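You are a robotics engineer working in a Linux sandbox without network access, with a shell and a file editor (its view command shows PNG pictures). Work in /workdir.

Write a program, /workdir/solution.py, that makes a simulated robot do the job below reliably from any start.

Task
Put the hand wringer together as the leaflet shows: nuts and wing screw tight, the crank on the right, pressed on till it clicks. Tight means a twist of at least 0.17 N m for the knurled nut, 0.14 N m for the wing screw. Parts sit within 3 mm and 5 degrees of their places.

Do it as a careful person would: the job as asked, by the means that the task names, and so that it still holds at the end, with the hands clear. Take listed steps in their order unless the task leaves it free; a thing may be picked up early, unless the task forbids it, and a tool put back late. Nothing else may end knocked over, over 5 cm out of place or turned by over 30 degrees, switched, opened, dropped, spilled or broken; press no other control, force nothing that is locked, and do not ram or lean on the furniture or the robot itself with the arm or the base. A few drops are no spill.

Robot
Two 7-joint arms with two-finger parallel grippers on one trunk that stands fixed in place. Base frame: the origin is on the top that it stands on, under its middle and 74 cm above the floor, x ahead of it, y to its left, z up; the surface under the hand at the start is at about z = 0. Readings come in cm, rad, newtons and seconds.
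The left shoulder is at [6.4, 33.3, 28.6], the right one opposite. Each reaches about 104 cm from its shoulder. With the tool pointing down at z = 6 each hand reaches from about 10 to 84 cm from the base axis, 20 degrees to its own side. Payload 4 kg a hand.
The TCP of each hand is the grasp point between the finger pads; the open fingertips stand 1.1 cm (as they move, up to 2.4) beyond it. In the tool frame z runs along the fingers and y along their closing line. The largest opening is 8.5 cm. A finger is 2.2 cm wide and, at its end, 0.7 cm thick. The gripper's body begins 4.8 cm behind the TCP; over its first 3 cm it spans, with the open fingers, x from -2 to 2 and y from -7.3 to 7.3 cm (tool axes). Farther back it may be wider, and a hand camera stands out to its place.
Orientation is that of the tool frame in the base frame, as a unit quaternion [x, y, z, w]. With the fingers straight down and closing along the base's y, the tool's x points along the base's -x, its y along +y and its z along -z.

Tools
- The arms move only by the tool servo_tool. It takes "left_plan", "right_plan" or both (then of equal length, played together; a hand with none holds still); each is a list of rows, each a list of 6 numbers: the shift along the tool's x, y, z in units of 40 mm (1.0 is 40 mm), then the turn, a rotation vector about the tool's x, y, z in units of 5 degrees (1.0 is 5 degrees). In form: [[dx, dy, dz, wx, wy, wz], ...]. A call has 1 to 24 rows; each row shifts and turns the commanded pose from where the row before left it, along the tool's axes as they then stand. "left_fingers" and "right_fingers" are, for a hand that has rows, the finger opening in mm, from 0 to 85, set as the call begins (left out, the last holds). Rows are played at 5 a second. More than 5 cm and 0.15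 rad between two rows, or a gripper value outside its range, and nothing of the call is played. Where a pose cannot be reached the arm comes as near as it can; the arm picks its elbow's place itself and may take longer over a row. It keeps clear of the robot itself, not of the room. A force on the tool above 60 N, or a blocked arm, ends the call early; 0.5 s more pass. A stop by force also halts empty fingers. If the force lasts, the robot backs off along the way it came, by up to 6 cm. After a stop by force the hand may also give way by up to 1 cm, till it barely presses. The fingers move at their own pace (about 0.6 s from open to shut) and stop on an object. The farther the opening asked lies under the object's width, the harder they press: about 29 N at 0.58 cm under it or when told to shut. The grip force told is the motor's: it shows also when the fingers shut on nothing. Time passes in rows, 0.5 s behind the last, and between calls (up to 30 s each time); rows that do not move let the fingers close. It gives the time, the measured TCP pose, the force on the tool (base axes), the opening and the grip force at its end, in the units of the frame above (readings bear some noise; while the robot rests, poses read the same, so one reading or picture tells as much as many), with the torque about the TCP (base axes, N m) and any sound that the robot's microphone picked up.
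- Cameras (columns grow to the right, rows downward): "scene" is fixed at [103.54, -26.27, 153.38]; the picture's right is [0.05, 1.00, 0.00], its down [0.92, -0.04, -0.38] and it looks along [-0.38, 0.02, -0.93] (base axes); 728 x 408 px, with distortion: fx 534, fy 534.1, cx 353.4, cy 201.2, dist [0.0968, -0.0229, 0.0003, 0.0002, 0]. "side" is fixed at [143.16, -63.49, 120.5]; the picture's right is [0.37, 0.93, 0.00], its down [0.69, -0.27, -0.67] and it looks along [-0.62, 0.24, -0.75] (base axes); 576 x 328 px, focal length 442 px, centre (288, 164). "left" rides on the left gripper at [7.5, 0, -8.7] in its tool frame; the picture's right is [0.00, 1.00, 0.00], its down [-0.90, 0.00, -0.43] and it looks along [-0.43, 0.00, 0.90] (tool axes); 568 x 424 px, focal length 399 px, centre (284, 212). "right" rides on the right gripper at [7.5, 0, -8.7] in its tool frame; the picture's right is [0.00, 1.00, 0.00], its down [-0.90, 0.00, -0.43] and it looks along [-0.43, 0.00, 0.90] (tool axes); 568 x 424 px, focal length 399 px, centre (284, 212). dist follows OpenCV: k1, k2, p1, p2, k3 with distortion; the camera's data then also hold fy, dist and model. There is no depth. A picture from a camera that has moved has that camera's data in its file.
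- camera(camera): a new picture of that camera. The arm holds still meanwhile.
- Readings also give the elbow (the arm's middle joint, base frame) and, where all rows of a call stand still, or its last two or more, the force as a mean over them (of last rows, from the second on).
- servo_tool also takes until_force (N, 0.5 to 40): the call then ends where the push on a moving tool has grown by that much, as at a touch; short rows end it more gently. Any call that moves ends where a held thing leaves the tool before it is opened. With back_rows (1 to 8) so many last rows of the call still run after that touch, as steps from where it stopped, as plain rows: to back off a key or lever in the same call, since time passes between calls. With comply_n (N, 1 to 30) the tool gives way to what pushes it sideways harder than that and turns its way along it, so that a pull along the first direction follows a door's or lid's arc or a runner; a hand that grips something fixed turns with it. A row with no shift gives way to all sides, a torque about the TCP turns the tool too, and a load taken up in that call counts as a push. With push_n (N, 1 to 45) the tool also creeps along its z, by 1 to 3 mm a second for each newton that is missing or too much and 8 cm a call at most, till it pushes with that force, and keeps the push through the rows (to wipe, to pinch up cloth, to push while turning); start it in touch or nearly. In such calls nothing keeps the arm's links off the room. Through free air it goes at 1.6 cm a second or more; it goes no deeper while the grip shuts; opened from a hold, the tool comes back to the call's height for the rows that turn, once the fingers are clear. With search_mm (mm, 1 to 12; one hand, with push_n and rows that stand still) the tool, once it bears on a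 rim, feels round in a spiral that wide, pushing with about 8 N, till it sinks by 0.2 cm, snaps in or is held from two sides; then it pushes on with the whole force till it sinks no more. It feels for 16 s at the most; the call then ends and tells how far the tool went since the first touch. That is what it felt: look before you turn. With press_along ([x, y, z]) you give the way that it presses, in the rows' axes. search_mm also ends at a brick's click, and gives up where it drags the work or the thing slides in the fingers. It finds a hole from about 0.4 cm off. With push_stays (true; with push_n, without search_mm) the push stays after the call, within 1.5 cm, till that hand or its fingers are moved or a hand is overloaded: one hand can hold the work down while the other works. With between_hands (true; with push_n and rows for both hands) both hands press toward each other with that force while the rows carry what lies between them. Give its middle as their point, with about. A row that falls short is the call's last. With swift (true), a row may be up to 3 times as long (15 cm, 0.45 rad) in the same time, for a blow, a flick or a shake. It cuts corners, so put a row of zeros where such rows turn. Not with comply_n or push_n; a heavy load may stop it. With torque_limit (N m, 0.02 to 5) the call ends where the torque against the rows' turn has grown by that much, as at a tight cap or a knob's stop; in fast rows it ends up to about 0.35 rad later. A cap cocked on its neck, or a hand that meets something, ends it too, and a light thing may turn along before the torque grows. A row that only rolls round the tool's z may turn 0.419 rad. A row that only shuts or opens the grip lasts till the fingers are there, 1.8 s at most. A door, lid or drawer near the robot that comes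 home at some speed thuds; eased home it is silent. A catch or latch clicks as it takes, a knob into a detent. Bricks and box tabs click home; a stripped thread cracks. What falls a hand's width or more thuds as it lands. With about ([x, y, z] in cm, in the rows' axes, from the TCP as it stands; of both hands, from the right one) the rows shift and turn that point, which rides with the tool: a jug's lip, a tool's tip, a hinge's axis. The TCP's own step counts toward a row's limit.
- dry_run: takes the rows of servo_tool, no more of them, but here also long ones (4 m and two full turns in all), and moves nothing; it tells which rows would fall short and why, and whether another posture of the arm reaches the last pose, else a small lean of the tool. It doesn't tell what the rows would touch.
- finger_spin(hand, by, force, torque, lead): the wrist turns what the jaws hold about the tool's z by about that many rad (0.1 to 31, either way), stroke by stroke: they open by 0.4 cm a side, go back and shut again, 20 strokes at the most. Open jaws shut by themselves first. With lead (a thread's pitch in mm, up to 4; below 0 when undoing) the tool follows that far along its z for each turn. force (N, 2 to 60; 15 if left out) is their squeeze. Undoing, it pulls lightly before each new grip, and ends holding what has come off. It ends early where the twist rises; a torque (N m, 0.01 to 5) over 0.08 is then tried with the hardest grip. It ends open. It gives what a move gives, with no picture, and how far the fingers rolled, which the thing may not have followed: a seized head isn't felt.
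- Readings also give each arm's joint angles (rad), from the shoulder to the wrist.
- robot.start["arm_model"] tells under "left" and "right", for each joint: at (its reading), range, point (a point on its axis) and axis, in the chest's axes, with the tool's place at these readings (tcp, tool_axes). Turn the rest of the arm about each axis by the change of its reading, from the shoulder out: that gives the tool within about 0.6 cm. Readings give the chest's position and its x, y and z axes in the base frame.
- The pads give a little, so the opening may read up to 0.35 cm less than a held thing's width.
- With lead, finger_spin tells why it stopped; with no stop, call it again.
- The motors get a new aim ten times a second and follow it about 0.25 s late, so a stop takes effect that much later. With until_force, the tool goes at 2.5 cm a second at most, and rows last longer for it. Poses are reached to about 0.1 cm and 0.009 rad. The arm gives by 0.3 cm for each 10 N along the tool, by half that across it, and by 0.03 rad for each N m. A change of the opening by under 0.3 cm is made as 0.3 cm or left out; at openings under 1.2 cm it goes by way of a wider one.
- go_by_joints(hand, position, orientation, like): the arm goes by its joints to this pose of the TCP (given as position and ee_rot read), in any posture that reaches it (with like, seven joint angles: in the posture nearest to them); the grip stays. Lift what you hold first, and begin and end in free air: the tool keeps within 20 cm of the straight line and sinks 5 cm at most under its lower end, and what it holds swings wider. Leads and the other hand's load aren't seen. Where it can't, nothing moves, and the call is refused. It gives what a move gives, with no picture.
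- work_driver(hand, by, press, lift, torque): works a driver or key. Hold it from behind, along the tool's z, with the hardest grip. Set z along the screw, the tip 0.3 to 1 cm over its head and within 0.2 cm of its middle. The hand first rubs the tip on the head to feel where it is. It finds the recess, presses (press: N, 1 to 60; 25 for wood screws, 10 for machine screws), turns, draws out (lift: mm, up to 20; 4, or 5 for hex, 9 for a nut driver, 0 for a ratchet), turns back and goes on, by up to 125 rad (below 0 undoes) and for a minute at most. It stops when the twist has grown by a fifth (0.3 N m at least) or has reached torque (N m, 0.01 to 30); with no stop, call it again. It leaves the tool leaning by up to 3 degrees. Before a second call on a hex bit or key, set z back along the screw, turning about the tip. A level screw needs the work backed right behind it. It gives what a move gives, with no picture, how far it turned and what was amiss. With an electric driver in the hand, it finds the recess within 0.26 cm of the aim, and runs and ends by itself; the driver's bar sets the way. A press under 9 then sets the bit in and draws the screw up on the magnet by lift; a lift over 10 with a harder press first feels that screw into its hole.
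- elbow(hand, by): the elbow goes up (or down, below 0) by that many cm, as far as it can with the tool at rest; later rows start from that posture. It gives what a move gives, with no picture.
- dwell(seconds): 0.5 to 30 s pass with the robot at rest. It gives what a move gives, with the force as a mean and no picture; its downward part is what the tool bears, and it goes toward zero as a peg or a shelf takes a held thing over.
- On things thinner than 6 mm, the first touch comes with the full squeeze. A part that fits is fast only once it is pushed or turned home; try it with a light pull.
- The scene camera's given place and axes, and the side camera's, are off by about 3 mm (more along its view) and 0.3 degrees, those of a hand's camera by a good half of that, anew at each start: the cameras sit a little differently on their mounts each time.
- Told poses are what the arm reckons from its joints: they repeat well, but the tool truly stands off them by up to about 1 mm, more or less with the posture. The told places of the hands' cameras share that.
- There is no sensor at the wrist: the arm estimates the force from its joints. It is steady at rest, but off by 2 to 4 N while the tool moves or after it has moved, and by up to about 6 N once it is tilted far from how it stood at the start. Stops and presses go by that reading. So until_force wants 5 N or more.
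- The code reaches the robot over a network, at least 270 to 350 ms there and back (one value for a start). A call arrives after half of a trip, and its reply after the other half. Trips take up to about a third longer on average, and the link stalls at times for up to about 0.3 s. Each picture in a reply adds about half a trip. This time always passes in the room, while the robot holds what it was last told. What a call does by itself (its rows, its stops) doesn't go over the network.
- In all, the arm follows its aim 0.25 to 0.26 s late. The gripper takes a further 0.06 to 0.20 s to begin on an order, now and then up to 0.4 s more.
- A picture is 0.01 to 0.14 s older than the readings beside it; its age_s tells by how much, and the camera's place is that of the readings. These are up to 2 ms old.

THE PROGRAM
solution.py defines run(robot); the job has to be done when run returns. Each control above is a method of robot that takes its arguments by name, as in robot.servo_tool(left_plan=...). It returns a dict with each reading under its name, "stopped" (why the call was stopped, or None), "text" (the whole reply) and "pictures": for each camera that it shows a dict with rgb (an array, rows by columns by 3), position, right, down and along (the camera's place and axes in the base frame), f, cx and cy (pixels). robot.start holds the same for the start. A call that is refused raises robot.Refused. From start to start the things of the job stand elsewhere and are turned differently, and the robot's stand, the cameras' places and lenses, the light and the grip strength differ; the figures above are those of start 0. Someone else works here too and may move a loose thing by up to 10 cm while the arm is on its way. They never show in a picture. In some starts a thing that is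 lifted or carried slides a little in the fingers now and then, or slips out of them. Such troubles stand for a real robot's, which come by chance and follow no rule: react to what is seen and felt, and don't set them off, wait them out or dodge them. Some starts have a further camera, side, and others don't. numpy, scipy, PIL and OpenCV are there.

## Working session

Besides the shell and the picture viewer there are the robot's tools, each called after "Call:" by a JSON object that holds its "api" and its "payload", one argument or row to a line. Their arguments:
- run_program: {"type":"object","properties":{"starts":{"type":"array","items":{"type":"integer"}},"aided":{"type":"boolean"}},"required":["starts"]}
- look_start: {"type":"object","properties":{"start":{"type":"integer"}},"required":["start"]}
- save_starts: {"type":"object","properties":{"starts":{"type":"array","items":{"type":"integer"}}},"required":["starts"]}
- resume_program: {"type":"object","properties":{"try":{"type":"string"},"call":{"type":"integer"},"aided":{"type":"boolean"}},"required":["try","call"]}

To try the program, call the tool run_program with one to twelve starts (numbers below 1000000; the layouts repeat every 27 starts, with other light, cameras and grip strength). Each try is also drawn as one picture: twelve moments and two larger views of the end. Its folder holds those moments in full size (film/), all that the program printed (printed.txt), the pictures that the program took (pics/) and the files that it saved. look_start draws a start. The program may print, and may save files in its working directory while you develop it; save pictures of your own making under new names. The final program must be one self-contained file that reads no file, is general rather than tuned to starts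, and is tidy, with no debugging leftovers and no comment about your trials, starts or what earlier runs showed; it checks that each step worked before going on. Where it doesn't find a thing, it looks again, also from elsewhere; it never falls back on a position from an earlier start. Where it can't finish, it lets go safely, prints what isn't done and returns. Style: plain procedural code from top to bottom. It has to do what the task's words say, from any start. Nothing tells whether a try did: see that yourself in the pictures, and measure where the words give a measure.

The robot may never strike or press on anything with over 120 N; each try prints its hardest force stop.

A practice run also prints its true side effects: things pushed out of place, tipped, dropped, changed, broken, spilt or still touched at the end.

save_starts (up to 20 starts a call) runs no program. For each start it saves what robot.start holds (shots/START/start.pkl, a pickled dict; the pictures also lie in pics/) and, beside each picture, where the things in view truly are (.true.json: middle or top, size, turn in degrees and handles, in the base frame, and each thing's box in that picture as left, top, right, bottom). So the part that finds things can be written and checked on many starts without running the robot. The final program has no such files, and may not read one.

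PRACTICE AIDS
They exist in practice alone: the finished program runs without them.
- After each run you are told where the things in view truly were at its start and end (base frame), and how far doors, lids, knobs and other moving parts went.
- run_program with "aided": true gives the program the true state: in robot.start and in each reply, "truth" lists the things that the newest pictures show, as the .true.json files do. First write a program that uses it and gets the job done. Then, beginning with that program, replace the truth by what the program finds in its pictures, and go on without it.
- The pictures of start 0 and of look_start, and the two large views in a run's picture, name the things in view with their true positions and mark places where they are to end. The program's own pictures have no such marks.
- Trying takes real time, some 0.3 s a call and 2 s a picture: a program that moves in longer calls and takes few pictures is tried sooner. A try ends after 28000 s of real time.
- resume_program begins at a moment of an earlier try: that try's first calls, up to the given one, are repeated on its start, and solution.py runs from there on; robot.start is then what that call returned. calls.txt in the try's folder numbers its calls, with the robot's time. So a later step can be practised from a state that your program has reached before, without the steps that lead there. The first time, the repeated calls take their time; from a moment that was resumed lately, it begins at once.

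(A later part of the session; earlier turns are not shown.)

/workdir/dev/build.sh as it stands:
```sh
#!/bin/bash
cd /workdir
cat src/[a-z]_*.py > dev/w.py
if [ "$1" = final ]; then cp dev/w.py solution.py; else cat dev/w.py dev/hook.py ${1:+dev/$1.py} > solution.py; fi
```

```bash
cd /workdir && cat src/h_fitting.py
```

```text
# ---------------------------------------------------------------- putting parts in

def on_frame(camera):
    """A picture whose camera's place is corrected by how it shows the frame."""
    view = picture(camera)
    seen = W.frame.T
    for reach in (.5, .2):
        seen = fit(FRAME, seen, [view], (.12, .12, .12, .15, .15, .15), bodies(W.frame), reach, view.T)
    view.offset = W.frame.T @ inv(seen)
    log('  on frame', camera, np.round(support(FRAME, seen, [view], bodies(W.frame)), 2), steps_of(inv(W.frame.T @ shift(z=15)) @ seen @ shift(z=15)).round(2))
    view.T = view.offset @ view.T
    view.bodies = [(form, view.offset @ T) for form, T in view.bodies]
    return view


def backing(sort, T, way, others, room, most=16):
    """How far back along the way a part has to go from this pose before it has that much room for good."""
    return next((back for back in np.arange(most, 0, -.2) if gap((sort.form, pose(way * back) @ T), others, room) < room), 0)


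def carry(hand, goal, end):
    """Brings the held part to the goal: low over the table to the frame's side, up, and slowly across."""
    thing, others = W.held[hand], obstacles(hand)
    load, start = (thing.sort.form, thing.grip), tool(hand)[:3, 3] - goal[:3, 3]
    sink = max(0, apply(goal @ thing.grip, thing.sort.form.corners)[:, 2].min() - 5.5)
    room = clearance(goal, width(hand), others, load) - .1
    sides = [(W.frame.T @ turn(z=angle))[:3, 0] * distance for angle in range(0, 360, 45) for distance in range(7, 26, 3)]
    for side in sorted(sides, key=lambda side: np.linalg.norm(side) + .3 * np.linalg.norm((start - side)[:2])):
        high, low = pose(side) @ goal, pose(side - sink * UP) @ goal
        if (reaches(hand, low) and reaches(hand, high)
                and all(clearance(T, width(hand), others, load, 1.5) >= 1.5 for T in straight(high, low)[::-1])
                and all(clearance(T, width(hand), others, load) >= min(.8, room + .15 * apart(T, goal)[0])
                        for T in straight(high, goal, 1))
                and travel(hand, low, beyond=[high, goal, end])):
            move(hand, high, 2.8)
            if thing.sort.form.radius > 8:
                target = goal @ thing.grip
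                in_hand(hand, [picture(hand)], tool(hand))
                goal = target @ inv(thing.grip)
            if feel(hand, goal, 9) < .5:
                return True
            move(hand, high, 1.5)
            return False
    return travel(hand, goal, beyond=[end])


def watch(hand, seat, back):
    """Brings the other hand's camera to where it sees the held part and its seat. Returns the cameras that do."""
    thing, form = W.held[hand], W.held[hand].sort.form
    points = form.inner[np.abs(form.inner[:, 0]) >= .6 * form.high[0]] if form.radius > 8 else form.inner[:24]
    points = np.r_[apply(seat, points), apply(pose(back) @ seat, points)]
    swept = [hand_at(thing.width + 1, pose(by) @ seat @ inv(thing.grip)) for by in (0 * UP, 6 * UP)]
    if look(other_hand(hand), points, 26 + 1.1 * form.radius, [thing], (45, 58), [apply(tool(hand), CAMERA[:3, 3])], swept):
        return [hand, other_hand(hand)]
    return [hand]


def take_aim(hand, seat, cameras, trust):
    """Looks at the held part and the frame together. Returns the tool's pose that brings the part to its seat."""
    thing, views = W.held[hand], [on_frame(camera) for camera in cameras]
    if in_hand(hand, views, views[0].offset @ tool(hand), trust) < .35:
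        raise Mishap(f'the {thing.name} lies askew in the fingers')
    return inv(views[0].offset) @ seat @ inv(thing.grip)


def guide_in(name, seat, drop=0., axis=2, turns=None):
    """Fetches a part, brings it into its seat along that axis of its own, and lets go of it at most drop cm short.

    Returns the part and the cameras that have it in view."""
    sort, way = KINDS[name], seat[:3, axis]
    built = [body_of(thing) for thing in W.things if thing.fixed]
    entry = backing(sort, seat, way, built, .3) + .6
    hover = max(entry, backing(sort, seat, way, built, .9) + .3, (PIN_TOP + 1 - seat[2, 3]) * way[2])
    plan = fetch(name, Record(poses=alike(sort, seat, turns), way=way, hover=hover, drop=drop, seat=True))
    thing, hand, seat = plan.thing, plan.hand, plan.target
    goal = seat @ inv(thing.grip)
    if not carry(hand, pose(hover * way) @ goal, pose(drop * way) @ goal):
        W.missed.append((hand, pose(hover * way) @ goal))
        raise Mishap(f'there is no way to carry the {name} in this hold')
    cameras = watch(hand, seat, entry * way)
    log('  entry', entry, 'hover', hover, cameras)
    for trust in (.16, .1, .05):
        for back in (hover, entry, entry, entry):
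            goal = take_aim(hand, seat, cameras, trust)
            error = steps_of(inv(tool(hand) @ thing.grip) @ pose(back * way) @ goal @ thing.grip)
            off = np.linalg.norm(np.delete(error[:3], axis)) + np.radians(np.linalg.norm(error[3:])) * min(sort.form.radius, 6)
            log('  error', error.round(2), off)
            if off > .12:
                ease(hand, pose(back * way) @ goal, way)
            elif back == entry:
                break
            if back > entry and feel(hand, pose(entry * way) @ goal) > .3:
                break
        stop = next((back for back in np.arange(0, drop + .5, .15)
                     if passes(goal, way, [back], (thing.width + .8, thing.width), standing_obstacles(thing), .1)), None)
        if stop is None:
            break
        goal = pose(stop * way) @ goal
        if feel(hand, pose(-.15 * way) @ goal, 7, .3) > .38:
            push(hand, way, 8, 3, search_mm=4)
        short = (tool(hand) - goal)[:3, 3] @ way
        log('  stop', stop, 'short', short, (tool(hand) - goal)[:3, 3] @ W.frame.T[:3, :3])
        if short < .25:
            if stop and short < -.25:
                move(hand, pose(-short * way) @ tool(hand))
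            let_go(hand)
            thing.T = seat
            withdraw(hand)
            return thing, cameras
        move(hand, pose((hover - stop - short) * way) @ tool(hand), 1)
    raise Mishap(f'the {name} does not go in')


def sits(thing, seat, cameras, way=UP):
    """Whether a part shows in its seat, to these cameras as they stand or from better places."""
    form, others, eyes = thing.sort.form, bodies(thing), []
    seat = min(alike(thing.sort, seat), key=lambda T: apart(T, thing.T)[1])
    views = [on_frame(camera) for camera in cameras]
    for _ in range(3):
        T = fit(form, seat, views, (.08, .08, .06, .5, .5, .7), others, .25)
        score, in_view = support(form, T, views, others, across=way)
        short = max(support(form, pose(back * way) @ T, views, others, across=way)[0] for back in (.5, .8, 1.2))
        log('  sits', thing.name, score, in_view, 'short', short, _loc(T))
        _truth([thing.name])
        if in_view > .4 and score > max(.42, short + .1):
            thing.T = T
            return True
        if not look('right', apply(seat, form.inner), 17 + 1.5 * form.radius, [thing], (0, 20, 40, 55), eyes):
            break
        views.append(on_frame('right'))
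        eyes.append(views[-1].T[:3, 3])
    return False


def lying_at(name, seat, depth=.25):
    """The loose part of that name that is in the seat already, or up to depth short of it; if there is one."""
    for thing in loose():
        steps = [steps_of(inv(T) @ thing.T) for T in alike(thing.sort, seat, 24 if depth > .25 else None)]
        if thing.name == name and any(np.hypot(*step[:2]) < .35 and -.25 < step[2] < depth and np.linalg.norm(step[3:]) < 9
                                      for step in steps):
            return thing
    return None


def confirm(thing, seat, cameras=(), way=UP):
    if not sits(thing, seat, cameras, way):
        thing.astray = True
        raise Mishap(f'the {thing.name} does not sit in its place')


def put_in(name, seat, drop=0., on='frame'):
    """Lowers a part into its seat, which is given in the axes of the part that it goes on."""
    seat = named(on).T @ seat
    thing = lying_at(name, seat)
    if not thing:
        thing, cameras = guide_in(name, seat, drop)
        confirm(thing, seat, cameras)
    thing.fixed = True


# ---------------------------------------------------------------- threads

def come_over(thing, T, wide, opening, rolls):
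    """Lowers an open hand round a part that is in its place, fingertips to the origin of T. Returns the hand."""
    goals = [T @ turn(z=roll) @ DOWN @ shift(z=-tips_of(wide)) for roll in rolls]
    for cost, hand, k in sorted((effort(hand, goal, 6 * UP), hand, k) for hand in HANDS for k, goal in enumerate(goals)):
        goal = goals[k]
        if cost < np.inf and passes(goal, UP, (0, 3, 6), (opening, wide), standing_obstacles(thing), .1):
            park(other_hand(hand))
            if travel(hand, shift(z=6) @ goal, opening, [goal]):
                goal = inv(on_frame(hand).offset) @ goal
                ease(hand, shift(z=4.5) @ goal)
                if feel(hand, goal) < .3:
                    return hand
                thing.astray = True
                raise Mishap(f'the fingers met something over the {thing.name}')
    raise Stuck(f'the {thing.name} cannot be reached from above')


def spin(hand, angle, torque):
    """Turns what is between the fingers clockwise. True if the twist rose to the torque."""
    reply = call('finger_spin', hand=hand, by=float(np.radians(angle)), torque=torque, lead=1.2)
    if 'on nothing' in reply['text']:
        rest(hand, opening=6)
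        raise Mishap('the fingers have lost what they were turning')
    return 'rose to the torque' in reply['text']


def screw_nut(end):
    seat = W.frame.T @ shift(end * POST_X, end * STUD_Y, POST_TOP + 1.18)
    thing = lying_at('knurled nut', seat, 1.)
    if not thing:
        thing, cameras = guide_in('knurled nut', shift(z=.67) @ seat)
        confirm(thing, shift(z=.67) @ seat, cameras)
    hand = come_over(thing, shift(z=.5) @ seat, 2.46, 3.7, range(0, 360, 30))
    tight = any(spin(hand, 1700, .26) for _ in range(5))
    withdraw(hand)
    confirm(thing, seat, [hand])
    if not tight:
        raise Mishap('a nut does not get tight')
    thing.fixed = True


def screw_wings():
    """The last turn comes in short strokes, so that the jaws stay square to the wings."""
    seat = W.frame.T @ shift(z=POST_TOP + 2.03)
    thing = lying_at('wing screw', seat, 1.2)
    if not thing:
        thing, cameras = guide_in('wing screw', shift(z=.7) @ seat, 1.5, turns=24)
        confirm(thing, thing.T, cameras)
    hand = come_over(thing, thing.T @ shift(z=.4), 4.4, 5.6, ACROSS)
    thing.astray = True
    tight = any(spin(hand, 1700, .08) and any(spin(hand, 25, .22) for _ in range(4)) for _ in range(8))
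    thing.T, thing.astray = seat @ turn(z=bearing_of((inv(seat) @ tool(hand))[:3, 1])), False
    withdraw(hand)
    confirm(thing, thing.T, [hand])
    if not tight:
        raise Mishap('the wing screw does not get tight')
    thing.fixed = True


# ---------------------------------------------------------------- the boards and the crank

def point_at(thing, point, way, depth):
    """Brings the shut fingertips before a point of a thing that faces that way, with room to go depth further.

    Returns the hand, and the pose in which it touches the point."""
    tips, options = np.concatenate(mirrored([finger(0, .68, tips_of(0))], 'y')), []
    for side, lean, angle in itertools.product(range(0, 360, 15), (15, 30, 45, 60), (0, 180)):
        T = turn(z=side) @ turn(y=lean) @ turn(z=angle) @ DOWN
        if T[:3, 2] @ way < -.6:
            depths = apply(T, tips) @ way
            T = pose(point - apply(T, tips)[depths < depths.min() + .05].mean(0)) @ T
            options += [(effort(hand, T, 2 * way) + 4 * abs(T[:3, 1] @ way), hand, T) for hand in HANDS]
    for cost, hand, T in sorted(options, key=lambda option: option[0]):
        if cost < np.inf and passes(T, way, (-depth, 0, 2), [0], standing_obstacles(thing), .1):
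            park(other_hand(hand))
            if travel(hand, pose(2 * way) @ T, 0, [T]):
                T = inv(on_frame(hand).offset) @ T
                ease(hand, pose(1.5 * way) @ T, way)
                return hand, T
    raise Stuck(f'the {thing.name} cannot be reached for pressing')


def press(thing, point, way, forces):
    """Presses on a point of a thing against the way, harder and harder, till it clicks."""
    hand, T = point_at(thing, point, way, 1.)
    feel(hand, pose(-1.5 * way) @ T, 5, .3)
    for force in forces:
        push(hand, way, force)
        if W.clicked:
            break
    move(hand, pose(2 * way) @ T, 1)


def lay_board(side):
    """The hand would meet the bars, so the board comes leaning outward, and levels as it slides down its pins."""
    seat = W.frame.T @ shift(0, side * PIN_Y, 10.14)
    thing = lying_at('feed board', seat)
    if not thing:
        thing, cameras = guide_in('feed board', shift(z=PIN_TOP - 10.14) @ seat @ turn(x=-side * 21) @ shift(z=-.4))
        if not sits(thing, seat, cameras):
            press(thing, apply(thing.T, (0, 0, 1.1)), UP, [8])
            confirm(thing, seat)
    thing.fixed = True


def hang_crank(crank):
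    """Takes the crank by its handle, which brings it plumb, and draws back the rollers that pressing has shoved aside."""
    hand = come_over(crank, W.frame.T @ shift(20.7, 0, ROLLER_Z - 7.4) @ turn(y=12), 1.9, 7., (0, 180))
    rest(hand, 6, opening=1.9)
    rest(hand, opening=1.3)
    start, way = tool(hand), W.frame.T[:3, 0]
    for by in (.2, .24, .28, .32):
        if (tool(hand) - start)[:3, 3] @ way < .16:
            move(hand, pose(by * way) @ start)
    rest(hand, opening=4)
    withdraw(hand)
    return hand


def press_crank():
    """The crank comes swung a little to the front, where the hand has room for it."""
    seat, crank = W.frame.T @ shift(15., 0, ROLLER_Z) @ turn(x=-90), named('crank')
    way, step = seat[:3, 0], steps_of(inv(seat) @ crank.T)
    if np.hypot(*step[1:3]) > .35 or not -.6 < step[0] < 1.5:
        W.clicked = False
        guide_in('crank', pose(.7 * way) @ seat @ turn(x=-16), axis=0)
        crank.T = pose(.3 * way) @ seat @ turn(x=-8)
    press(crank, apply(crank.T, (2.61, 0, 0)), way, (15, 25, 35, 45))
    if not W.clicked:
        crank.astray = True
        raise Mishap('the crank does not click')
    hand, crank.T = hang_crank(crank), seat
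    confirm(crank, seat, [hand], way)
    _truth(['long roller', 'short roller'])
    crank.fixed = True
```

```bash
cd /workdir && echo '{}' > dev/cfg.json && dev/build.sh x_a && python3 -c "import ast;ast.parse(open('solution.py').read())"
```

```text
(no output)
```

Call:
{"api": "run_program", "payload": {
  "starts": [13,15,16,17,18,19,21,22],
  "aided": true
}}

```text
start 13: the program ran to its end; ended at 2004 s after 733 calls; force stops 0; side effects: none; picture: runs/026_start13/film.png
truly, at the start (base frame, cm): drip pan middle [30.0, 10.5, 0.8], turned 141.0 degrees; bearing block middle [21.6, -29.7, 2.8], turned 137.0 degrees; bearing block middle [12.6, -21.7, 2.8], turned 120.0 degrees; long roller middle [67.3, -40.2, 2.2], turned -135.0 degrees; short roller middle [42.6, -15.4, 2.2], turned -135.0 degrees; pressure block middle [21.8, -20.3, 1.5], turned 114.0 degrees; pressure block middle [12.9, -13.5, 1.5], turned 114.0 degrees; coil spring middle [7.1, -16.7, 1.1], turned 108.0 degrees; coil spring middle [16.1, 3.2, 1.1], turned 119.0 degrees; pressure bar middle [53.2, -9.9, 0.8], turned 132.0 degrees; thrust pad middle [30.8, -14.7, 0.5], turned 142.0 degrees; top bar middle [79.4, -40.6, 1.0], turned 134.0 degrees; feed board middle [63.2, -46.8, 0.6], turned 140.0 degrees; feed board middle [58.3, -55.6, 0.6], turned 132.0 degrees; knurled nut middle [8.3, -25.1, 0.8], turned 166.0 degrees; knurled nut middle [18.5, 9.1, 0.8], turned 170.0 degrees
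truly, at the end (base frame, cm): drip pan middle [39.6, -31.0, 6.3], turned 135.0 degrees; bearing block middle [30.4, -21.9, 10.7], turned 135.0 degrees; bearing block middle [48.8, -40.2, 10.7], turned 135.0 degrees; long roller middle [38.9, -30.5, 9.7], turned -135.0 degrees; short roller middle [39.7, -31.1, 13.3], turned -135.0 degrees; pressure block middle [30.4, -21.9, 15.2], turned 135.0 degrees; pressure block middle [48.7, -40.3, 15.2], turned 135.0 degrees; pressure bar middle [39.6, -31.1, 18.5], turned 135.0 degrees; thrust pad middle [39.5, -31.1, 19.2], turned 19.0 degrees; top bar middle [39.6, -31.0, 21.5], turned 135.0 degrees; feed board middle [44.0, -26.7, 10.8], turned 135.0 degrees; feed board middle [35.2, -35.5, 10.8], turned 135.0 degrees; knurled nut middle [28.8, -23.5, 22.5], turned 96.0 degrees; knurled nut middle [50.4, -38.7, 22.5], turned 100.0 degrees; wing screw middle [39.6, -31.0, 22.4], turned -100.0 degrees; crank handle middle [26.4, -17.9, 6.3], turned -135.0 degrees

start 15: the program ran to its end; ended at 2375 s after 877 calls; force stops 0; side effects: none; picture: runs/026_start15/film.png
truly, at the start (base frame, cm): drip pan middle [27.2, 11.3, 0.8], turned 133.0 degrees; bearing block middle [20.9, -32.2, 2.8], turned 102.0 degrees; bearing block middle [13.9, -13.7, 2.8], turned 108.0 degrees; long roller middle [67.3, -40.2, 2.2], turned -135.0 degrees; short roller middle [42.6, -15.4, 2.2], turned -135.0 degrees; pressure block middle [26.3, -17.3, 1.5], turned 166.0 degrees; pressure block middle [17.9, -9.5, 1.5], turned 134.0 degrees; coil spring middle [15.6, -20.4, 1.1], turned 115.0 degrees; coil spring middle [0.9, -12.0, 1.1], turned 98.0 degrees; pressure bar middle [54.9, -12.2, 0.8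], turned 130.0 degrees; thrust pad middle [28.1, -11.3, 0.5], turned 111.0 degrees; top bar middle [79.3, -36.7, 1.0], turned 136.0 degrees; feed board middle [66.8, -50.4, 0.6], turned 143.0 degrees; feed board middle [60.9, -56.7, 0.6], turned 132.0 degrees; knurled nut middle [7.8, -22.1, 0.8], turned 151.0 degrees; knurled nut middle [17.2, 7.2, 0.8], turned 161.0 degrees
truly, at the end (base frame, cm): drip pan middle [39.6, -31.1, 6.3], turned 136.0 degrees; bearing block middle [48.8, -40.2, 10.7], turned 135.0 degrees; bearing block middle [30.4, -21.9, 10.7], turned 135.0 degrees; long roller middle [39.0, -30.3, 9.7], turned -135.0 degrees; short roller middle [39.5, -30.9, 13.3], turned -135.0 degrees; pressure block middle [30.4, -21.9, 15.2], turned -45.0 degrees; pressure block middle [48.8, -40.3, 15.2], turned 135.0 degrees; coil spring middle [30.5, -21.9, 16.6], turned 69.0 degrees; pressure bar middle [39.6, -31.1, 18.5], turned 135.0 degrees; thrust pad middle [39.6, -31.1, 19.2], turned 85.0 degrees; top bar middle [39.6, -31.1, 21.5], turned 135.0 degrees; feed board middle [44.0, -26.7, 10.8], turned 135.0 degrees; feed board middle [35.3, -35.5, 10.8], turned 135.0 degrees; knurled nut middle [50.4, -38.7, 22.5], turned 95.0 degrees; knurled nut middle [28.8, -23.5, 22.5], turned 114.0 degrees; wing screw middle [39.6, -31.1, 22.4], turned -101.0 degrees
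17 Stuck('the crank is nowhere to be seen')

start 16: the program ran to its end; ended at 1089 s after 533 calls; force stops 0; side effects: none; picture: runs/026_start16/film.png
truly, at the start (base frame, cm): drip pan middle [29.3, 12.0, 0.8], turned 138.0 degrees; bearing block middle [19.1, -23.0, 2.8], turned 128.0 degrees; bearing block middle [13.2, -26.2, 2.8], turned 111.0 degrees; long roller middle [67.3, -40.2, 2.2], turned -135.0 degrees; short roller middle [42.6, -15.4, 2.2], turned -135.0 degrees; pressure block middle [24.8, -16.6, 1.5], turned 137.0 degrees; pressure block middle [15.5, -18.6, 1.5], turned 131.0 degrees; coil spring middle [10.2, -17.2, 1.1], turned 145.0 degrees; coil spring middle [12.9, -10.3, 1.1], turned 138.0 degrees; pressure bar middle [52.1, -10.4, 0.8], turned 138.0 degrees; thrust pad middle [30.3, -12.2, 0.5], turned 140.0 degrees; top bar middle [75.6, -37.0, 1.0], turned 138.0 degrees; feed board middle [60.9, -46.8, 0.6], turned 140.0 degrees; feed board middle [55.7, -63.5, 0.6], turned 135.0 degrees; knurled nut middle [7.6, -22.0, 0.8], turned 102.0 degrees; knurled nut middle [21.2, 9.3, 0.8], turned 169.0 degrees
truly, at the end (base frame, cm): drip pan middle [39.6, -31.1, 6.3], turned 135.0 degrees; bearing block middle [48.8, -40.3, 10.7], turned 135.0 degrees; bearing block middle [30.4, -21.9, 10.7], turned 135.0 degrees; long roller middle [38.9, -30.4, 9.7], turned -135.0 degrees; short roller middle [39.6, -31.1, 13.3], turned -135.0 degrees; pressure block middle [48.8, -40.3, 15.3], turned -45.0 degrees; pressure block middle [30.4, -21.9, 15.3], turned 136.0 degrees; coil spring middle [36.7, -5.6, 0.8], turned -105.0 degrees; coil spring middle [48.7, -40.3, 16.7], turned 140.0 degrees; pressure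 bar middle [52.1, -10.4, 0.8], turned 138.0 degrees; thrust pad middle [12.7, -0.1, 0.5], turned 140.0 degrees; top bar middle [75.6, -37.0, 1.0], turned 138.0 degrees; feed board middle [60.9, -46.8, 0.6], turned 140.0 degrees; feed board middle [55.7, -63.5, 0.6], turned 135.0 degrees; knurled nut middle [21.2, 9.3, 0.8], turned 169.0 degrees; wing screw middle [5.7, -7.1, 2.9], turned 135.0 degrees
solution.py:1432: UserWarning: Gimbal lock detected. Setting third angle to zero since it is not possible to uniquely determine all angles.
  log('  put down', _loc(target), short)
8 Stuck('the spring cannot be taken up')

start 17: the program ran to its end; ended at 2489 s after 1040 calls; force stops 0; side effects: none; picture: runs/026_start17/film.png
truly, at the start (base frame, cm): drip pan middle [26.2, 11.2, 0.8], turned 137.0 degrees; bearing block middle [18.4, -25.8, 2.8], turned 138.0 degrees; bearing block middle [12.3, -23.7, 2.8], turned 135.0 degrees; long roller middle [67.3, -40.2, 2.2], turned -135.0 degrees; short roller middle [42.6, -15.4, 2.2], turned -135.0 degrees; pressure block middle [16.8, -17.7, 1.5], turned 121.0 degrees; pressure block middle [25.6, -19.7, 1.5], turned 121.0 degrees; coil spring middle [18.6, -8.3, 1.1], turned 143.0 degrees; coil spring middle [21.4, 3.9, 1.1], turned 133.0 degrees; pressure bar middle [52.9, -9.6, 0.8], turned 139.0 degrees; thrust pad middle [28.6, -12.5, 0.5], turned 143.0 degrees; top bar middle [77.4, -38.2, 1.0], turned 132.0 degrees; feed board middle [65.9, -49.6, 0.6], turned 143.0 degrees; feed board middle [61.8, -57.2, 0.6], turned 134.0 degrees; knurled nut middle [5.3, -18.9, 0.8], turned 111.0 degrees; knurled nut middle [9.5, 3.4, 0.8], turned 150.0 degrees
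truly, at the end (base frame, cm): drip pan middle [39.7, -31.1, 6.3], turned 135.0 degrees; bearing block middle [48.8, -40.3, 10.7], turned 135.0 degrees; bearing block middle [30.4, -21.9, 10.7], turned 135.0 degrees; long roller middle [38.9, -30.4, 9.7], turned -135.0 degrees; short roller middle [39.5, -31.0, 13.3], turned -135.0 degrees; pressure block middle [48.8, -40.3, 15.2], turned 135.0 degrees; pressure block middle [30.4, -21.9, 15.2], turned -45.0 degrees; pressure bar middle [39.6, -31.0, 18.5], turned 135.0 degrees; thrust pad middle [39.6, -31.1, 19.2], turned 112.0 degrees; top bar middle [39.6, -31.1, 21.5], turned 135.0 degrees; feed board middle [43.9, -26.7, 10.8], turned 135.0 degrees; feed board middle [35.2, -35.4, 10.8], turned 135.0 degrees; knurled nut middle [50.4, -38.7, 22.5], turned 43.0 degrees; knurled nut middle [28.8, -23.5, 22.5], turned 85.0 degrees; wing screw middle [39.6, -31.1, 22.4], turned -109.0 degrees; crank handle middle [26.6, -17.5, 6.3], turned -135.0 degrees
17 Stuck('the crank is nowhere to be seen')

start 18: the program ran to its end; ended at 860 s after 434 calls; force stops 0; side effects: none; picture: runs/026_start18/film.png
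truly, at the start (base frame, cm): drip pan middle [32.5, 7.1, 0.8], turned 127.0 degrees; bearing block middle [20.1, -23.7, 2.8], turned 108.0 degrees; bearing block middle [12.5, -14.0, 2.8], turned 133.0 degrees; long roller middle [67.3, -40.2, 2.2], turned -135.0 degrees; short roller middle [42.6, -15.4, 2.2], turned -135.0 degrees; pressure block middle [23.6, -17.2, 1.5], turned 122.0 degrees; pressure block middle [15.1, -18.8, 1.5], turned 125.0 degrees; coil spring middle [14.5, -5.2, 1.1], turned 116.0 degrees; coil spring middle [11.8, -8.8, 1.1], turned 126.0 degrees; pressure bar middle [52.6, -12.4, 0.8], turned 139.0 degrees; thrust pad middle [29.7, -14.1, 0.5], turned 166.0 degrees; top bar middle [74.5, -36.1, 1.0], turned 137.0 degrees; feed board middle [65.8, -51.0, 0.6], turned 133.0 degrees; feed board middle [46.0, -57.0, 0.6], turned 143.0 degrees; knurled nut middle [11.9, -26.0, 0.8], turned 133.0 degrees; knurled nut middle [8.7, 3.1, 0.8], turned 159.0 degrees
truly, at the end (base frame, cm): drip pan middle [39.7, -31.1, 6.3], turned 135.0 degrees; bearing block middle [30.4, -21.9, 10.7], turned 135.0 degrees; bearing block middle [48.8, -40.3, 10.7], turned 135.0 degrees; long roller middle [38.9, -30.4, 9.7], turned -135.0 degrees; short roller middle [39.7, -31.1, 13.3], turned -135.0 degrees; pressure block middle [30.4, -21.9, 15.3], turned 135.0 degrees; pressure block middle [48.8, -40.3, 15.2], turned 135.0 degrees; coil spring middle [30.3, -22.0, 16.6], turned 74.0 degrees; coil spring middle [48.7, -40.3, 16.6], turned 134.0 degrees; pressure bar middle [49.1, -22.0, 1.7], turned 135.0 degrees; thrust pad middle [33.9, -0.1, 0.5], turned 135.0 degrees; top bar middle [74.5, -36.1, 1.0], turned 137.0 degrees; feed board middle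 [65.8, -51.0, 0.6], turned 133.0 degrees; feed board middle [46.0, -57.0, 0.6], turned 143.0 degrees; knurled nut middle [11.9, -26.0, 0.8], turned 133.0 degrees; knurled nut middle [8.7, 3.1, 0.8], turned 159.0 degrees
9 Stuck('the pressure bar cannot be taken up')

start 19: the program ran to its end; ended at 893 s after 427 calls; force stops 0; side effects: none; picture: runs/026_start19/film.png
truly, at the start (base frame, cm): drip pan middle [31.0, 6.9, 0.8], turned 129.0 degrees; bearing block middle [16.0, -25.3, 2.8], turned 108.0 degrees; bearing block middle [13.3, -18.9, 2.8], turned 142.0 degrees; long roller middle [67.3, -40.2, 2.2], turned -135.0 degrees; short roller middle [42.6, -15.4, 2.2], turned -135.0 degrees; pressure block middle [21.6, -19.9, 1.5], turned 119.0 degrees; pressure block middle [24.6, -14.6, 1.5], turned 122.0 degrees; coil spring middle [5.1, -14.3, 1.1], turned 129.0 degrees; coil spring middle [17.2, -8.6, 1.1], turned 161.0 degrees; pressure bar middle [54.1, -12.4, 0.8], turned 140.0 degrees; thrust pad middle [29.8, -11.0, 0.5], turned 121.0 degrees; top bar middle [76.5, -35.5, 1.0], turned 140.0 degrees; feed board middle [62.5, -46.0, 0.6], turned 131.0 degrees; feed board middle [55.9, -61.2, 0.6], turned 136.0 degrees; knurled nut middle [8.5, -23.9, 0.8], turned 129.0 degrees; knurled nut middle [14.2, 7.4, 0.8], turned 150.0 degrees
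truly, at the end (base frame, cm): drip pan middle [39.5, -31.1, 6.3], turned 135.0 degrees; bearing block middle [30.4, -21.9, 10.7], turned -45.0 degrees; bearing block middle [48.8, -40.3, 10.7], turned 135.0 degrees; long roller middle [38.9, -30.4, 9.7], turned -135.0 degrees; short roller middle [39.7, -31.1, 13.3], turned -135.0 degrees; pressure block middle [48.8, -40.3, 15.2], turned -45.0 degrees; pressure block middle [30.4, -21.9, 15.2], turned -45.0 degrees; coil spring middle [30.4, -21.9, 16.6], turned 97.0 degrees; coil spring middle [48.9, -40.3, 16.6], turned 149.0 degrees; pressure bar middle [39.6, -31.2, 18.5], turned 135.0 degrees; thrust pad middle [26.3, -5.4, 1.2], turned 161.0 degrees; top bar middle [76.5, -35.5, 1.0], turned 140.0 degrees; feed board middle [62.5, -46.0, 0.6], turned 131.0 degrees; feed board middle [55.9, -61.2, 0.6], turned 136.0 degrees; knurled nut middle [8.5, -23.9, 0.8], turned 129.0 degrees; knurled nut middle [14.2, 7.4, 0.8], turned 150.0 degrees
10 Stuck('the thrust pad cannot be taken up')

start 21: the program ran to its end; ended at 231 s after 95 calls; force stops 0; side effects: none; picture: runs/026_start21/film.png
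truly, at the start (base frame, cm): drip pan middle [32.7, 6.4, 0.8], turned 135.0 degrees; bearing block middle [17.4, -30.8, 2.8], turned 112.0 degrees; bearing block middle [20.7, -20.3, 2.8], turned 165.0 degrees; long roller middle [67.3, -40.2, 2.2], turned -135.0 degrees; short roller middle [42.6, -15.4, 2.2], turned -135.0 degrees; pressure block middle [25.6, -15.1, 1.5], turned 122.0 degrees; pressure block middle [18.6, -13.5, 1.5], turned 155.0 degrees; coil spring middle [15.8, -7.8, 1.1], turned 150.0 degrees; coil spring middle [9.0, -5.4, 1.1], turned 134.0 degrees; pressure bar middle [52.3, -13.3, 0.8], turned 137.0 degrees; thrust pad middle [27.0, -7.9, 0.5], turned 136.0 degrees; top bar middle [76.0, -36.0, 1.0], turned 131.0 degrees; feed board middle [62.6, -46.6, 0.6], turned 139.0 degrees; feed board middle [55.8, -53.0, 0.6], turned 133.0 degrees; knurled nut middle [7.0, -17.1, 0.8], turned 112.0 degrees; knurled nut middle [11.6, -9.3, 0.8], turned 141.0 degrees
truly, at the end (base frame, cm): drip pan middle [32.7, 6.4, 0.8], turned 135.0 degrees; bearing block middle [17.4, -30.8, 2.8], turned 112.0 degrees; bearing block middle [20.7, -20.3, 2.8], turned 165.0 degrees; long roller middle [67.3, -40.2, 2.2], turned -135.0 degrees; short roller middle [42.6, -15.4, 2.2], turned -135.0 degrees; pressure block middle [25.6, -15.1, 1.5], turned 122.0 degrees; pressure block middle [18.6, -13.5, 1.5], turned 155.0 degrees; coil spring middle [15.8, -7.8, 1.1], turned 150.0 degrees; coil spring middle [9.0, -5.4, 1.1], turned 134.0 degrees; pressure bar middle [52.3, -13.3, 0.8], turned 137.0 degrees; thrust pad middle [27.0, -7.9, 0.5], turned 136.0 degrees; top bar middle [76.0, -36.0, 1.0], turned 131.0 degrees; feed board middle [62.6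, -46.6, 0.6], turned 139.0 degrees; feed board middle [55.8, -53.0, 0.6], turned 133.0 degrees; knurled nut middle [7.0, -17.1, 0.8], turned 112.0 degrees; knurled nut middle [11.6, -9.3, 0.8], turned 141.0 degrees
None Stuck('not found: wing screw')

start 22: the program ran to its end; ended at 2027 s after 762 calls; force stops 0; side effects: none; picture: runs/026_start22/film.png
truly, at the start (base frame, cm): drip pan middle [27.6, 10.8, 0.8], turned 130.0 degrees; bearing block middle [19.2, -32.3, 2.8], turned 124.0 degrees; bearing block middle [13.6, -18.5, 2.8], turned 160.0 degrees; long roller middle [67.3, -40.2, 2.2], turned -135.0 degrees; short roller middle [42.6, -15.4, 2.2], turned -135.0 degrees; pressure block middle [22.5, -22.7, 1.5], turned 141.0 degrees; pressure block middle [19.1, -14.3, 1.5], turned 153.0 degrees; coil spring middle [15.4, -23.6, 1.1], turned 137.0 degrees; coil spring middle [13.3, -4.3, 1.1], turned 143.0 degrees; pressure bar middle [57.1, -15.0, 0.8], turned 134.0 degrees; thrust pad middle [29.5, -12.2, 0.5], turned 127.0 degrees; top bar middle [78.9, -38.6, 1.0], turned 132.0 degrees; feed board middle [64.2, -47.7, 0.6], turned 145.0 degrees; feed board middle [58.1, -59.8, 0.6], turned 107.0 degrees; knurled nut middle [12.9, -10.5, 0.8], turned 155.0 degrees; knurled nut middle [12.7, 5.5, 0.8], turned 122.0 degrees
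truly, at the end (base frame, cm): drip pan middle [39.6, -31.1, 6.3], turned 135.0 degrees; bearing block middle [30.4, -21.9, 10.7], turned 135.0 degrees; bearing block middle [48.8, -40.2, 10.7], turned 135.0 degrees; long roller middle [39.0, -30.4, 9.7], turned -135.0 degrees; short roller middle [39.7, -31.1, 13.3], turned -135.0 degrees; pressure block middle [30.4, -21.9, 15.2], turned -45.0 degrees; pressure block middle [48.7, -40.3, 15.2], turned 135.0 degrees; coil spring middle [30.3, -22.0, 16.6], turned 98.0 degrees; pressure bar middle [39.6, -31.1, 18.5], turned 135.0 degrees; thrust pad middle [39.6, -31.1, 19.2], turned 83.0 degrees; top bar middle [39.6, -31.1, 21.5], turned 135.0 degrees; feed board middle [44.0, -26.7, 10.8], turned 135.0 degrees; feed board middle [35.3, -35.5, 10.8], turned 135.0 degrees; knurled nut middle [50.4, -38.7, 22.5], turned 84.0 degrees; knurled nut middle [28.8, -23.5, 22.5], turned 45.0 degrees; wing screw middle [39.6, -31.1, 22.4], turned -98.0 degrees
```

```bash
cd /workdir && cat dev/lg.sh dev/ls.sh && for s in 13 15 16 17 18 19 21 22; do echo "== $s"; grep -E "MISHAP|CRASH|Stuck|REFUSED" runs/026_start$s/log.txt | cut -c1-200; done
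```

```text
#!/bin/bash
# lg.sh RUNPREFIX FROM_STEP [TO_STEP] : compact log;  V=1 shows servo calls
f=/workdir/runs/$1/log.txt
awk -v a="$2" -v b="${3:-99}" '/===== /{s=($2=="end")?$3:$2} s>=a && s<=b && s!=""' $f | { if [ -z "$V" ]; then grep -vE '^(p[0-9]+)*#[0-9]+ [0-9.]+ servo_tool.* g[0-9.]+ $'; else cat; fi; } | sed -E "s/servo_tool //; s/'//g; s/_plan//; s/; the commanded pose now.*//; s/the force on the tool changed by as much as was asked/FORCE/; s/ +/ /g; s/\[ /[/g" | cut -c1-${C:-200}
#!/bin/bash
# ls.sh RUN FROM TO : short summary
/workdir/dev/lg.sh $1 $2 ${3:-99} | grep -v "on frame\|check\|^ entry\|until_force.*stopped in row [0-9]* (.....\? hand): FORCE" | sed -E 's/^(p[0-9]+)+//; s/ yaw.*//; s/pressure |knurled | block//; s/stops so far[^|]*//; s/hardest press[^|]*//' | awk '/TRUE/{t=$0; next} /in hand/{h=$0; if($4!=$5)print; next} / error/{e=e" "$NF; next} /stop /{print $0, "err" e, t; e=""; t=""; next} {print}' | sed -E 's/ +/ /g' | cut -c1-${K:-150}
== 13
MISHAP the spring does not go in
== 15
MISHAP the crank does not sit in its place
CRASH   File "solution.py", line 1776, in attempt
    raise Stuck(f'the {thing.name} is nowhere to be seen')
<run_path>.Stuck: the crank is nowhere to be seen
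== 16
MISHAP the pressure block has slipped out of the fingers
MISHAP the spring has slipped out of the fingers
MISHAP the spring has slipped out of the fingers
CRASH     return step(*arguments)
    raise Stuck(f'the {name} cannot be taken up')
<run_path>.Stuck: the spring cannot be taken up
== 17
MISHAP there is no way to carry the spring in this hold
MISHAP there is no way to carry the crank in this hold
MISHAP the crank does not sit in its place
CRASH   File "solution.py", line 1776, in attempt
    raise Stuck(f'the {thing.name} is nowhere to be seen')
<run_path>.Stuck: the crank is nowhere to be seen
== 18
MISHAP the spring does not go in
MISHAP the pressure bar has slipped out of the fingers
CRASH     return step(*arguments)
    raise Stuck(f'the {name} cannot be taken up')
<run_path>.Stuck: the pressure bar cannot be taken up
== 19
MISHAP the fingers did not close on the drip pan
MISHAP the thrust pad has slipped out of the fingers
CRASH     return step(*arguments)
    raise Stuck(f'the {name} cannot be taken up')
<run_path>.Stuck: the thrust pad cannot be taken up
== 21
CRASH   File "solution.py", line 1914, in run
    raise Stuck('not found: ' + ', '.join(missing))
<run_path>.Stuck: not found: wing screw
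== 22
```

```bash
cd /workdir && for s in 13 22; do grep -E "^END|^=====" runs/026_start$s/log.txt | cut -c1-200; done
```

```text
===== 0 drip pan call 36 clock 65.3 cpu 45 wall 217
===== 1 bearing block call 65 clock 150.7 cpu 48 wall 309
===== 2 bearing block call 94 clock 214.9 cpu 51 wall 398
===== 3 long roller call 126 clock 275.5 cpu 54 wall 475
===== 4 short roller call 153 clock 330.8 cpu 62 wall 547
===== 5 pressure block call 176 clock 377.7 cpu 67 wall 607
===== 6 pressure block call 204 clock 439.3 cpu 70 wall 685
===== 7 spring call 251 clock 531.6 cpu 74 wall 796
===== 8 spring call 311 clock 665.4 cpu 92 wall 983
===== 9 pressure bar call 343 clock 719.5 cpu 94 wall 1049
===== 10 thrust pad call 375 clock 776.5 cpu 97 wall 1120
===== 11 top bar call 404 clock 834.8 cpu 100 wall 1204
===== 12 -1 call 441 clock 898.9 cpu 104 wall 1313
===== 13 1 call 481 clock 1147.3 cpu 107 wall 1628
===== 14 call 544 clock 1434.5 cpu 115 wall 1979
===== 15 -1 call 598 clock 1741.8 cpu 119 wall 2422
===== 16 1 call 623 clock 1785.5 cpu 122 wall 2483
===== 17 call 656 clock 1863.9 cpu 125 wall 2585
===== end 18 call 727
END bearing block [12.97 -0.   10.68] 0 135.0
END bearing block [-12.98  -0.09  10.7 ] 0 135.0
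END long roller [0.88 0.06 9.69] 90 -135.0
END short roller [-0.11 -0.08 13.29] 90 -135.0
END pressure bar [-0.04 -0.01 18.49] 3 135.0
END top bar [ 0.04 -0.08 21.49] 0 135.0
END feed board [-0.04 -6.23 10.79] 0 135.0
END feed board [-0.04  6.21 10.79] 0 135.0
END knurled nut [12.98  2.26 22.48] 0 96.0
END knurled nut [-13.04  -2.28  22.5 ] 0 100.0
END wing screw [ 0.04 -0.08 22.39] 0 -100.0
END crank handle [18.62  0.    6.28] 90 -135.0
===== 0 drip pan call 38 clock 70.2 cpu 45 wall 218
===== 1 bearing block call 67 clock 157.4 cpu 48 wall 312
===== 2 bearing block call 101 clock 231.1 cpu 52 wall 415
===== 3 long roller call 133 clock 295.9 cpu 57 wall 501
===== 4 short roller call 161 clock 354.6 cpu 65 wall 576
===== 5 pressure block call 188 clock 406.7 cpu 70 wall 642
===== 6 pressure block call 217 clock 471.7 cpu 73 wall 721
===== 7 spring call 268 clock 579.2 cpu 78 wall 849
===== 8 spring call 375 clock 742.7 cpu 110 wall 1056
===== 9 pressure bar call 406 clock 795.6 cpu 112 wall 1120
===== 10 thrust pad call 433 clock 844.0 cpu 115 wall 1185
===== 11 top bar call 462 clock 900.1 cpu 117 wall 1264
===== 12 -1 call 491 clock 957.4 cpu 120 wall 1345
===== 13 1 call 532 clock 1212.0 cpu 123 wall 1664
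===== 14 call 573 clock 1476.8 cpu 126 wall 2000
===== 15 -1 call 623 clock 1767.3 cpu 130 wall 2406
===== 16 1 call 648 clock 1813.1 cpu 132 wall 2468
===== 17 call 687 clock 1880.8 cpu 136 wall 2553
===== end 18 call 755
END bearing block [13.13  0.02 10.71] 0 135.0
END bearing block [-12.82  -0.08  10.71] 0 135.0
END long roller [ 1.04 -0.06  9.71] 90 -135.0
END short roller [ 0.05 -0.07 13.31] 90 -135.0
END pressure block [13.13  0.02 15.21] 0 -45.0
END pressure block [-12.82   0.05  15.21] 0 135.0
END coil spring [13.13  0.16 16.61] 0 98.0
END pressure bar [ 0.12 -0.   18.51] 0 135.0
END thrust pad [ 0.12 -0.   19.21] 0 83.0
END top bar [ 0.12 -0.01 21.51] 0 135.0
END feed board [ 0.12 -6.22 10.81] 0 135.0
END feed board [ 0.04  6.16 10.82] 0 135.0
END knurled nut [-12.89  -2.29  22.51] 0 84.0
END knurled nut [13.13  2.27 22.51] 0 45.0
END wing screw [ 0.12 -0.01 22.41] 0 -98.0
```

```bash
cd /workdir && K=220 dev/ls.sh 026_start15 17 | head -80
```

```text
===== 17 call 643 clock 1887.2 cpu 115 wall 2564
plan crank left 2.83 [28.59 -10.05 2.87] [-179.93 21.97 83.24]
#656 1913.5 elbow {hand: left, by: 30} [20.12 -18.57 8.15] [-179.56 -52.25 89.65] F[-1.2, -0.1, -2.0] w0.65 g35.3 left hand out of reach, approached as far as the arm can: row 1
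#665 1938.1 elbow {hand: right, by: 30} [21.36 5.15 27.96] [153.68 19.42 -44.1 ] F[1.6, -0.1, -0.7] w8.53 g0.0 right hand out of reach, approached as far as the arm can: row 1
#669 1946.4 elbow {hand: right, by: 30} [30.64 11. 22.37] [153.63 37.88 5.58] F[2.1, 1.6, -0.1] w8.53 g0.1 right hand out of reach, approached as far as the arm can: row 1
 stop 0.0 short -0.08 [-0.08 -0.05 0. ] err 0.15 0.1 
#679 1960.0 elbow {hand: left, by: 30} [17.9 -6.43 11.32] [-179.84 -51.57 89.64] F[-1.5, 0.4, -2.1] w1.4 g0.0 left hand out of reach, approached as far as the arm can: row 1
#691 1983.9 elbow {hand: right, by: 30} [31.06 5.98 44.6 ] [168.94 18.02 0.8 ] F[-1.8, 0.2, 0.2] w0.0 g28.7 right hand out of reach, approached as far as the arm can: row 1
#694 1993.8 elbow {hand: right, by: 30} [22.11 0.08 10.76] [179.89 45.33 -14.85] F[2.4, 1.7, -0.4] w0.0 g29.2 right hand out of reach, approached as far as the arm can: row 1
#700 2004.3 {right: 10, push_n: 15, press_along: [-0.6786726859910437, 0.26218090971410235, 0.6860499660164617]} [19.63 0.04 10.75] [179.98 44.53 -15.01] F[-9.3, 12.2, 2.9] w0.0 g28.8 heard: snap
 sits crank 0.18 0.86 short 0.1 [15.02 -0.04 9.72] [-90.04 0.06 -0.13]
 sits crank 0.19 0.95 short 0.08 [15.03 -0.05 9.73] [-90.07 0.14 -0.13]
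 sits crank 0.3 0.98 short 0.11 [15.04 -0.05 9.73] [-90.14 0.12 -0.25]
MISHAP the crank does not sit in its place
#727 2049.8 elbow {hand: right, by: 30} [6.14 6.51 31.15] [179.71 -11.19 -169.71] F[-0.3, 1.8, -0.4] w8.48 g0.0 right hand out of reach, approached as far as the arm can: row 1
 guesses crank 15 []
#742 2079.8 elbow {hand: right, by: 30} [3.95 13.89 28.02] [-167.14 -12.05 -132.78] F[-0.9, -0.4, -0.7] w8.48 g0.1 right hand out of reach, approached as far as the arm can: row 1
 guesses crank 28 [(0.16, [15.2, -2.2, 2.7]), (0.0, [18.7, 3.4, 1.9])]
#764 2123.7 elbow {hand: left, by: 30} [22.15 0.19 23.18] [160.66 5.11 -75.67] F[-0.9, 0.3, -1.8] w8.48 g0.0 left hand out of reach, approached as far as the arm can: row 1
 inspect crank 3 askew 0.35 0.67 [17.39 1.01 11.75] [-124.56 36.68 -118.2 ] level 0.0 False
#766 2129.2 elbow {hand: left, by: 30} [22.15 0.21 23.17] [160.66 5.11 -75.67] F[-0.6, 0.0, -2.2] w8.48 g0.1 left hand out of reach, approached as far as the arm can: row 1
#772 2144.9 elbow {hand: right, by: 30} [12.17 -13.65 19.55] [157.46 33.99 -81.66] F[2.3, 0.4, -1.7] w8.48 g0.0 right hand out of reach, approached as far as the arm can: row 1
#777 2153.7 elbow {hand: right, by: 30} [1.18 14.62 34.54] [171.55 -11.69 -105.06] F[-0.3, 1.0, -0.8] w8.48 g0.0 right hand out of reach, approached as far as the arm can: row 1
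#779 2157.1 elbow {hand: right, by: 30} [4.25 17.56 32.95] [170.54 -16.81 -107.48] F[-1.1, -1.5, 0.0] w8.48 g0.2 right hand out of reach, approached as far as the arm can: row 1
#781 2159.8 elbow {hand: right, by: 30} [8.29 16.65 26.06] [169.89 -17.2 -103.59] F[0.0, -1.4, 0.4] w8.48 g0.1 right hand out of reach, approached as far as the arm can: row 1
#783 2161.9 elbow {hand: right, by: 30} [8.29 16.65 26.06] [169.89 -17.2 -103.59] F[-0.2, -1.5, 0.4] w8.48 g0.0 right hand out of reach, approached as far as the arm can: row 1
 guesses crank 80 [(0.4, [52.8, -35.5, 0.9]), (0.07, [14.4, 0.3, 5.3]), (0.12, [15.6, -3.2, 2.5]), (0.0, [17.7, 4.8, 2.4]), (0.0, [18.1, 5.6, 2.4]), (0.0, [13.9, 10.6, 2.3])]
#819 2246.9 elbow {hand: right, by: 30} [50.17 -29.59 17.01] [162.29 9.87 73.24] F[-1.7, -0.7, -1.9] w8.48 g0.0 right hand out of reach, approached as far as the arm can: row 1
#821 2249.3 elbow {hand: right, by: 30} [50.16 -29.61 17. ] [162.4 9.85 73.25] F[-1.2, -0.8, -1.3] w8.48 g0.0 right hand out of reach, approached as far as the arm can: row 1
#824 2254.1 elbow {hand: right, by: 30} [43.45 -33.79 14.09] [141.49 9.76 101.6 ] F[-3.1, -1.2, -0.3] w8.48 g0.0 right hand out of reach, approached as far as the arm can: row 1
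 inspect crank 3 askew 0.09 0.96 [57.97 -38.25 2.63] [114. 50.41 162.16] level 0.14 [54.63 -38.15 0.89] [-0.03 -0.05 179.88]
#826 2259.5 elbow {hand: right, by: 30} [43.45 -33.79 14.08] [141.49 9.76 101.6 ] F[-3.2, -1.2, 0.0] w8.48 g0.2 right hand out of reach, approached as far as the arm can: row 1
#830 2268.2 elbow {hand: right, by: 30} [3.4 -19.26 20.75] [-140.06 -0.38 45.08] F[1.7, 1.5, -0.1] w8.48 g0.0 right hand out of reach, approached as far as the arm can: row 1
#832 2270.5 elbow {hand: right, by: 30} [3.4 -19.26 20.74] [-140.06 -0.38 45.08] F[3.2, 1.1, -0.3] w8.48 g0.1 right hand out of reach, approached as far as the arm can: row 1
#844 2295.8 elbow {hand: right, by: 30} [28.03 -7.08 19.91] [-149.2 26.88 52.77] F[2.1, 1.5, 1.0] w8.48 g0.1 right hand out of reach, approached as far as the arm can: row 1
#860 2330.1 elbow {hand: left, by: 30} [23.73 -2.14 20.04] [-144.19 18.78 21.51] F[-1.8, 0.7, -1.5] w8.48 g0.1 left hand out of reach, approached as far as the arm can: row 1
#862 2331.9 elbow {hand: left, by: 30} [23.73 -2.14 20.04] [-144.19 18.78 21.51] F[-1.7, 0.6, -1.7] w8.48 g0.0 left hand out of reach, approached as far as the arm can: row 1
#865 2335.3 elbow {hand: left, by: 30} [32.83 -10.99 20.11] [-143.9 18.66 20.64] F[-1.2, 0.3, -1.5] w8.48 g0.1 left hand out of reach, approached as far as the arm can: row 1
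 guesses crank 30 [(0.11, [15.8, -0.6, 4.0]), (0.12, [15.0, -0.1, 5.4]), (0.0, [17.6, 3.6, 3.8]), (0.0, [18.7, 6.9, 3.8]), (0.0, [14.5, 10.2, 1.8])]
#867 2357.2 elbow {hand: left, by: 30} [32.83 -10.99 20.11] [-143.9 18.66 20.64] F[-1.4, 0.1, -1.5] w8.48 g0.1 left hand out of reach, approached as far as the arm can: row 1
#870 2361.8 elbow {hand: left, by: 30} [22.06 -0.06 23.08] [-174.38 19.31 16.18] F[-2.3, 0.5, -1.1] w8.48 g0.0 left hand out of reach, approached as far as the arm can: row 1
 inspect crank 3 askew 0.36 0.38 [15.72 -0.21 11.21] [-86.05 49.46 5.92] level 0.0 False
CRASH File "solution.py", line 1776, in attempt
 regroup()
 ~~~~~~~^^
 File "solution.py", line 1768, in regroup
 find_again(thing, [])
 ~~~~~~~~~~^^^^^^^^^^^
 File "solution.py", line 1160, in find_again
 raise Stuck(fthe {thing.name} is nowhere to be seen)
<run_path>.Stuck: the crank is nowhere to be seen
```

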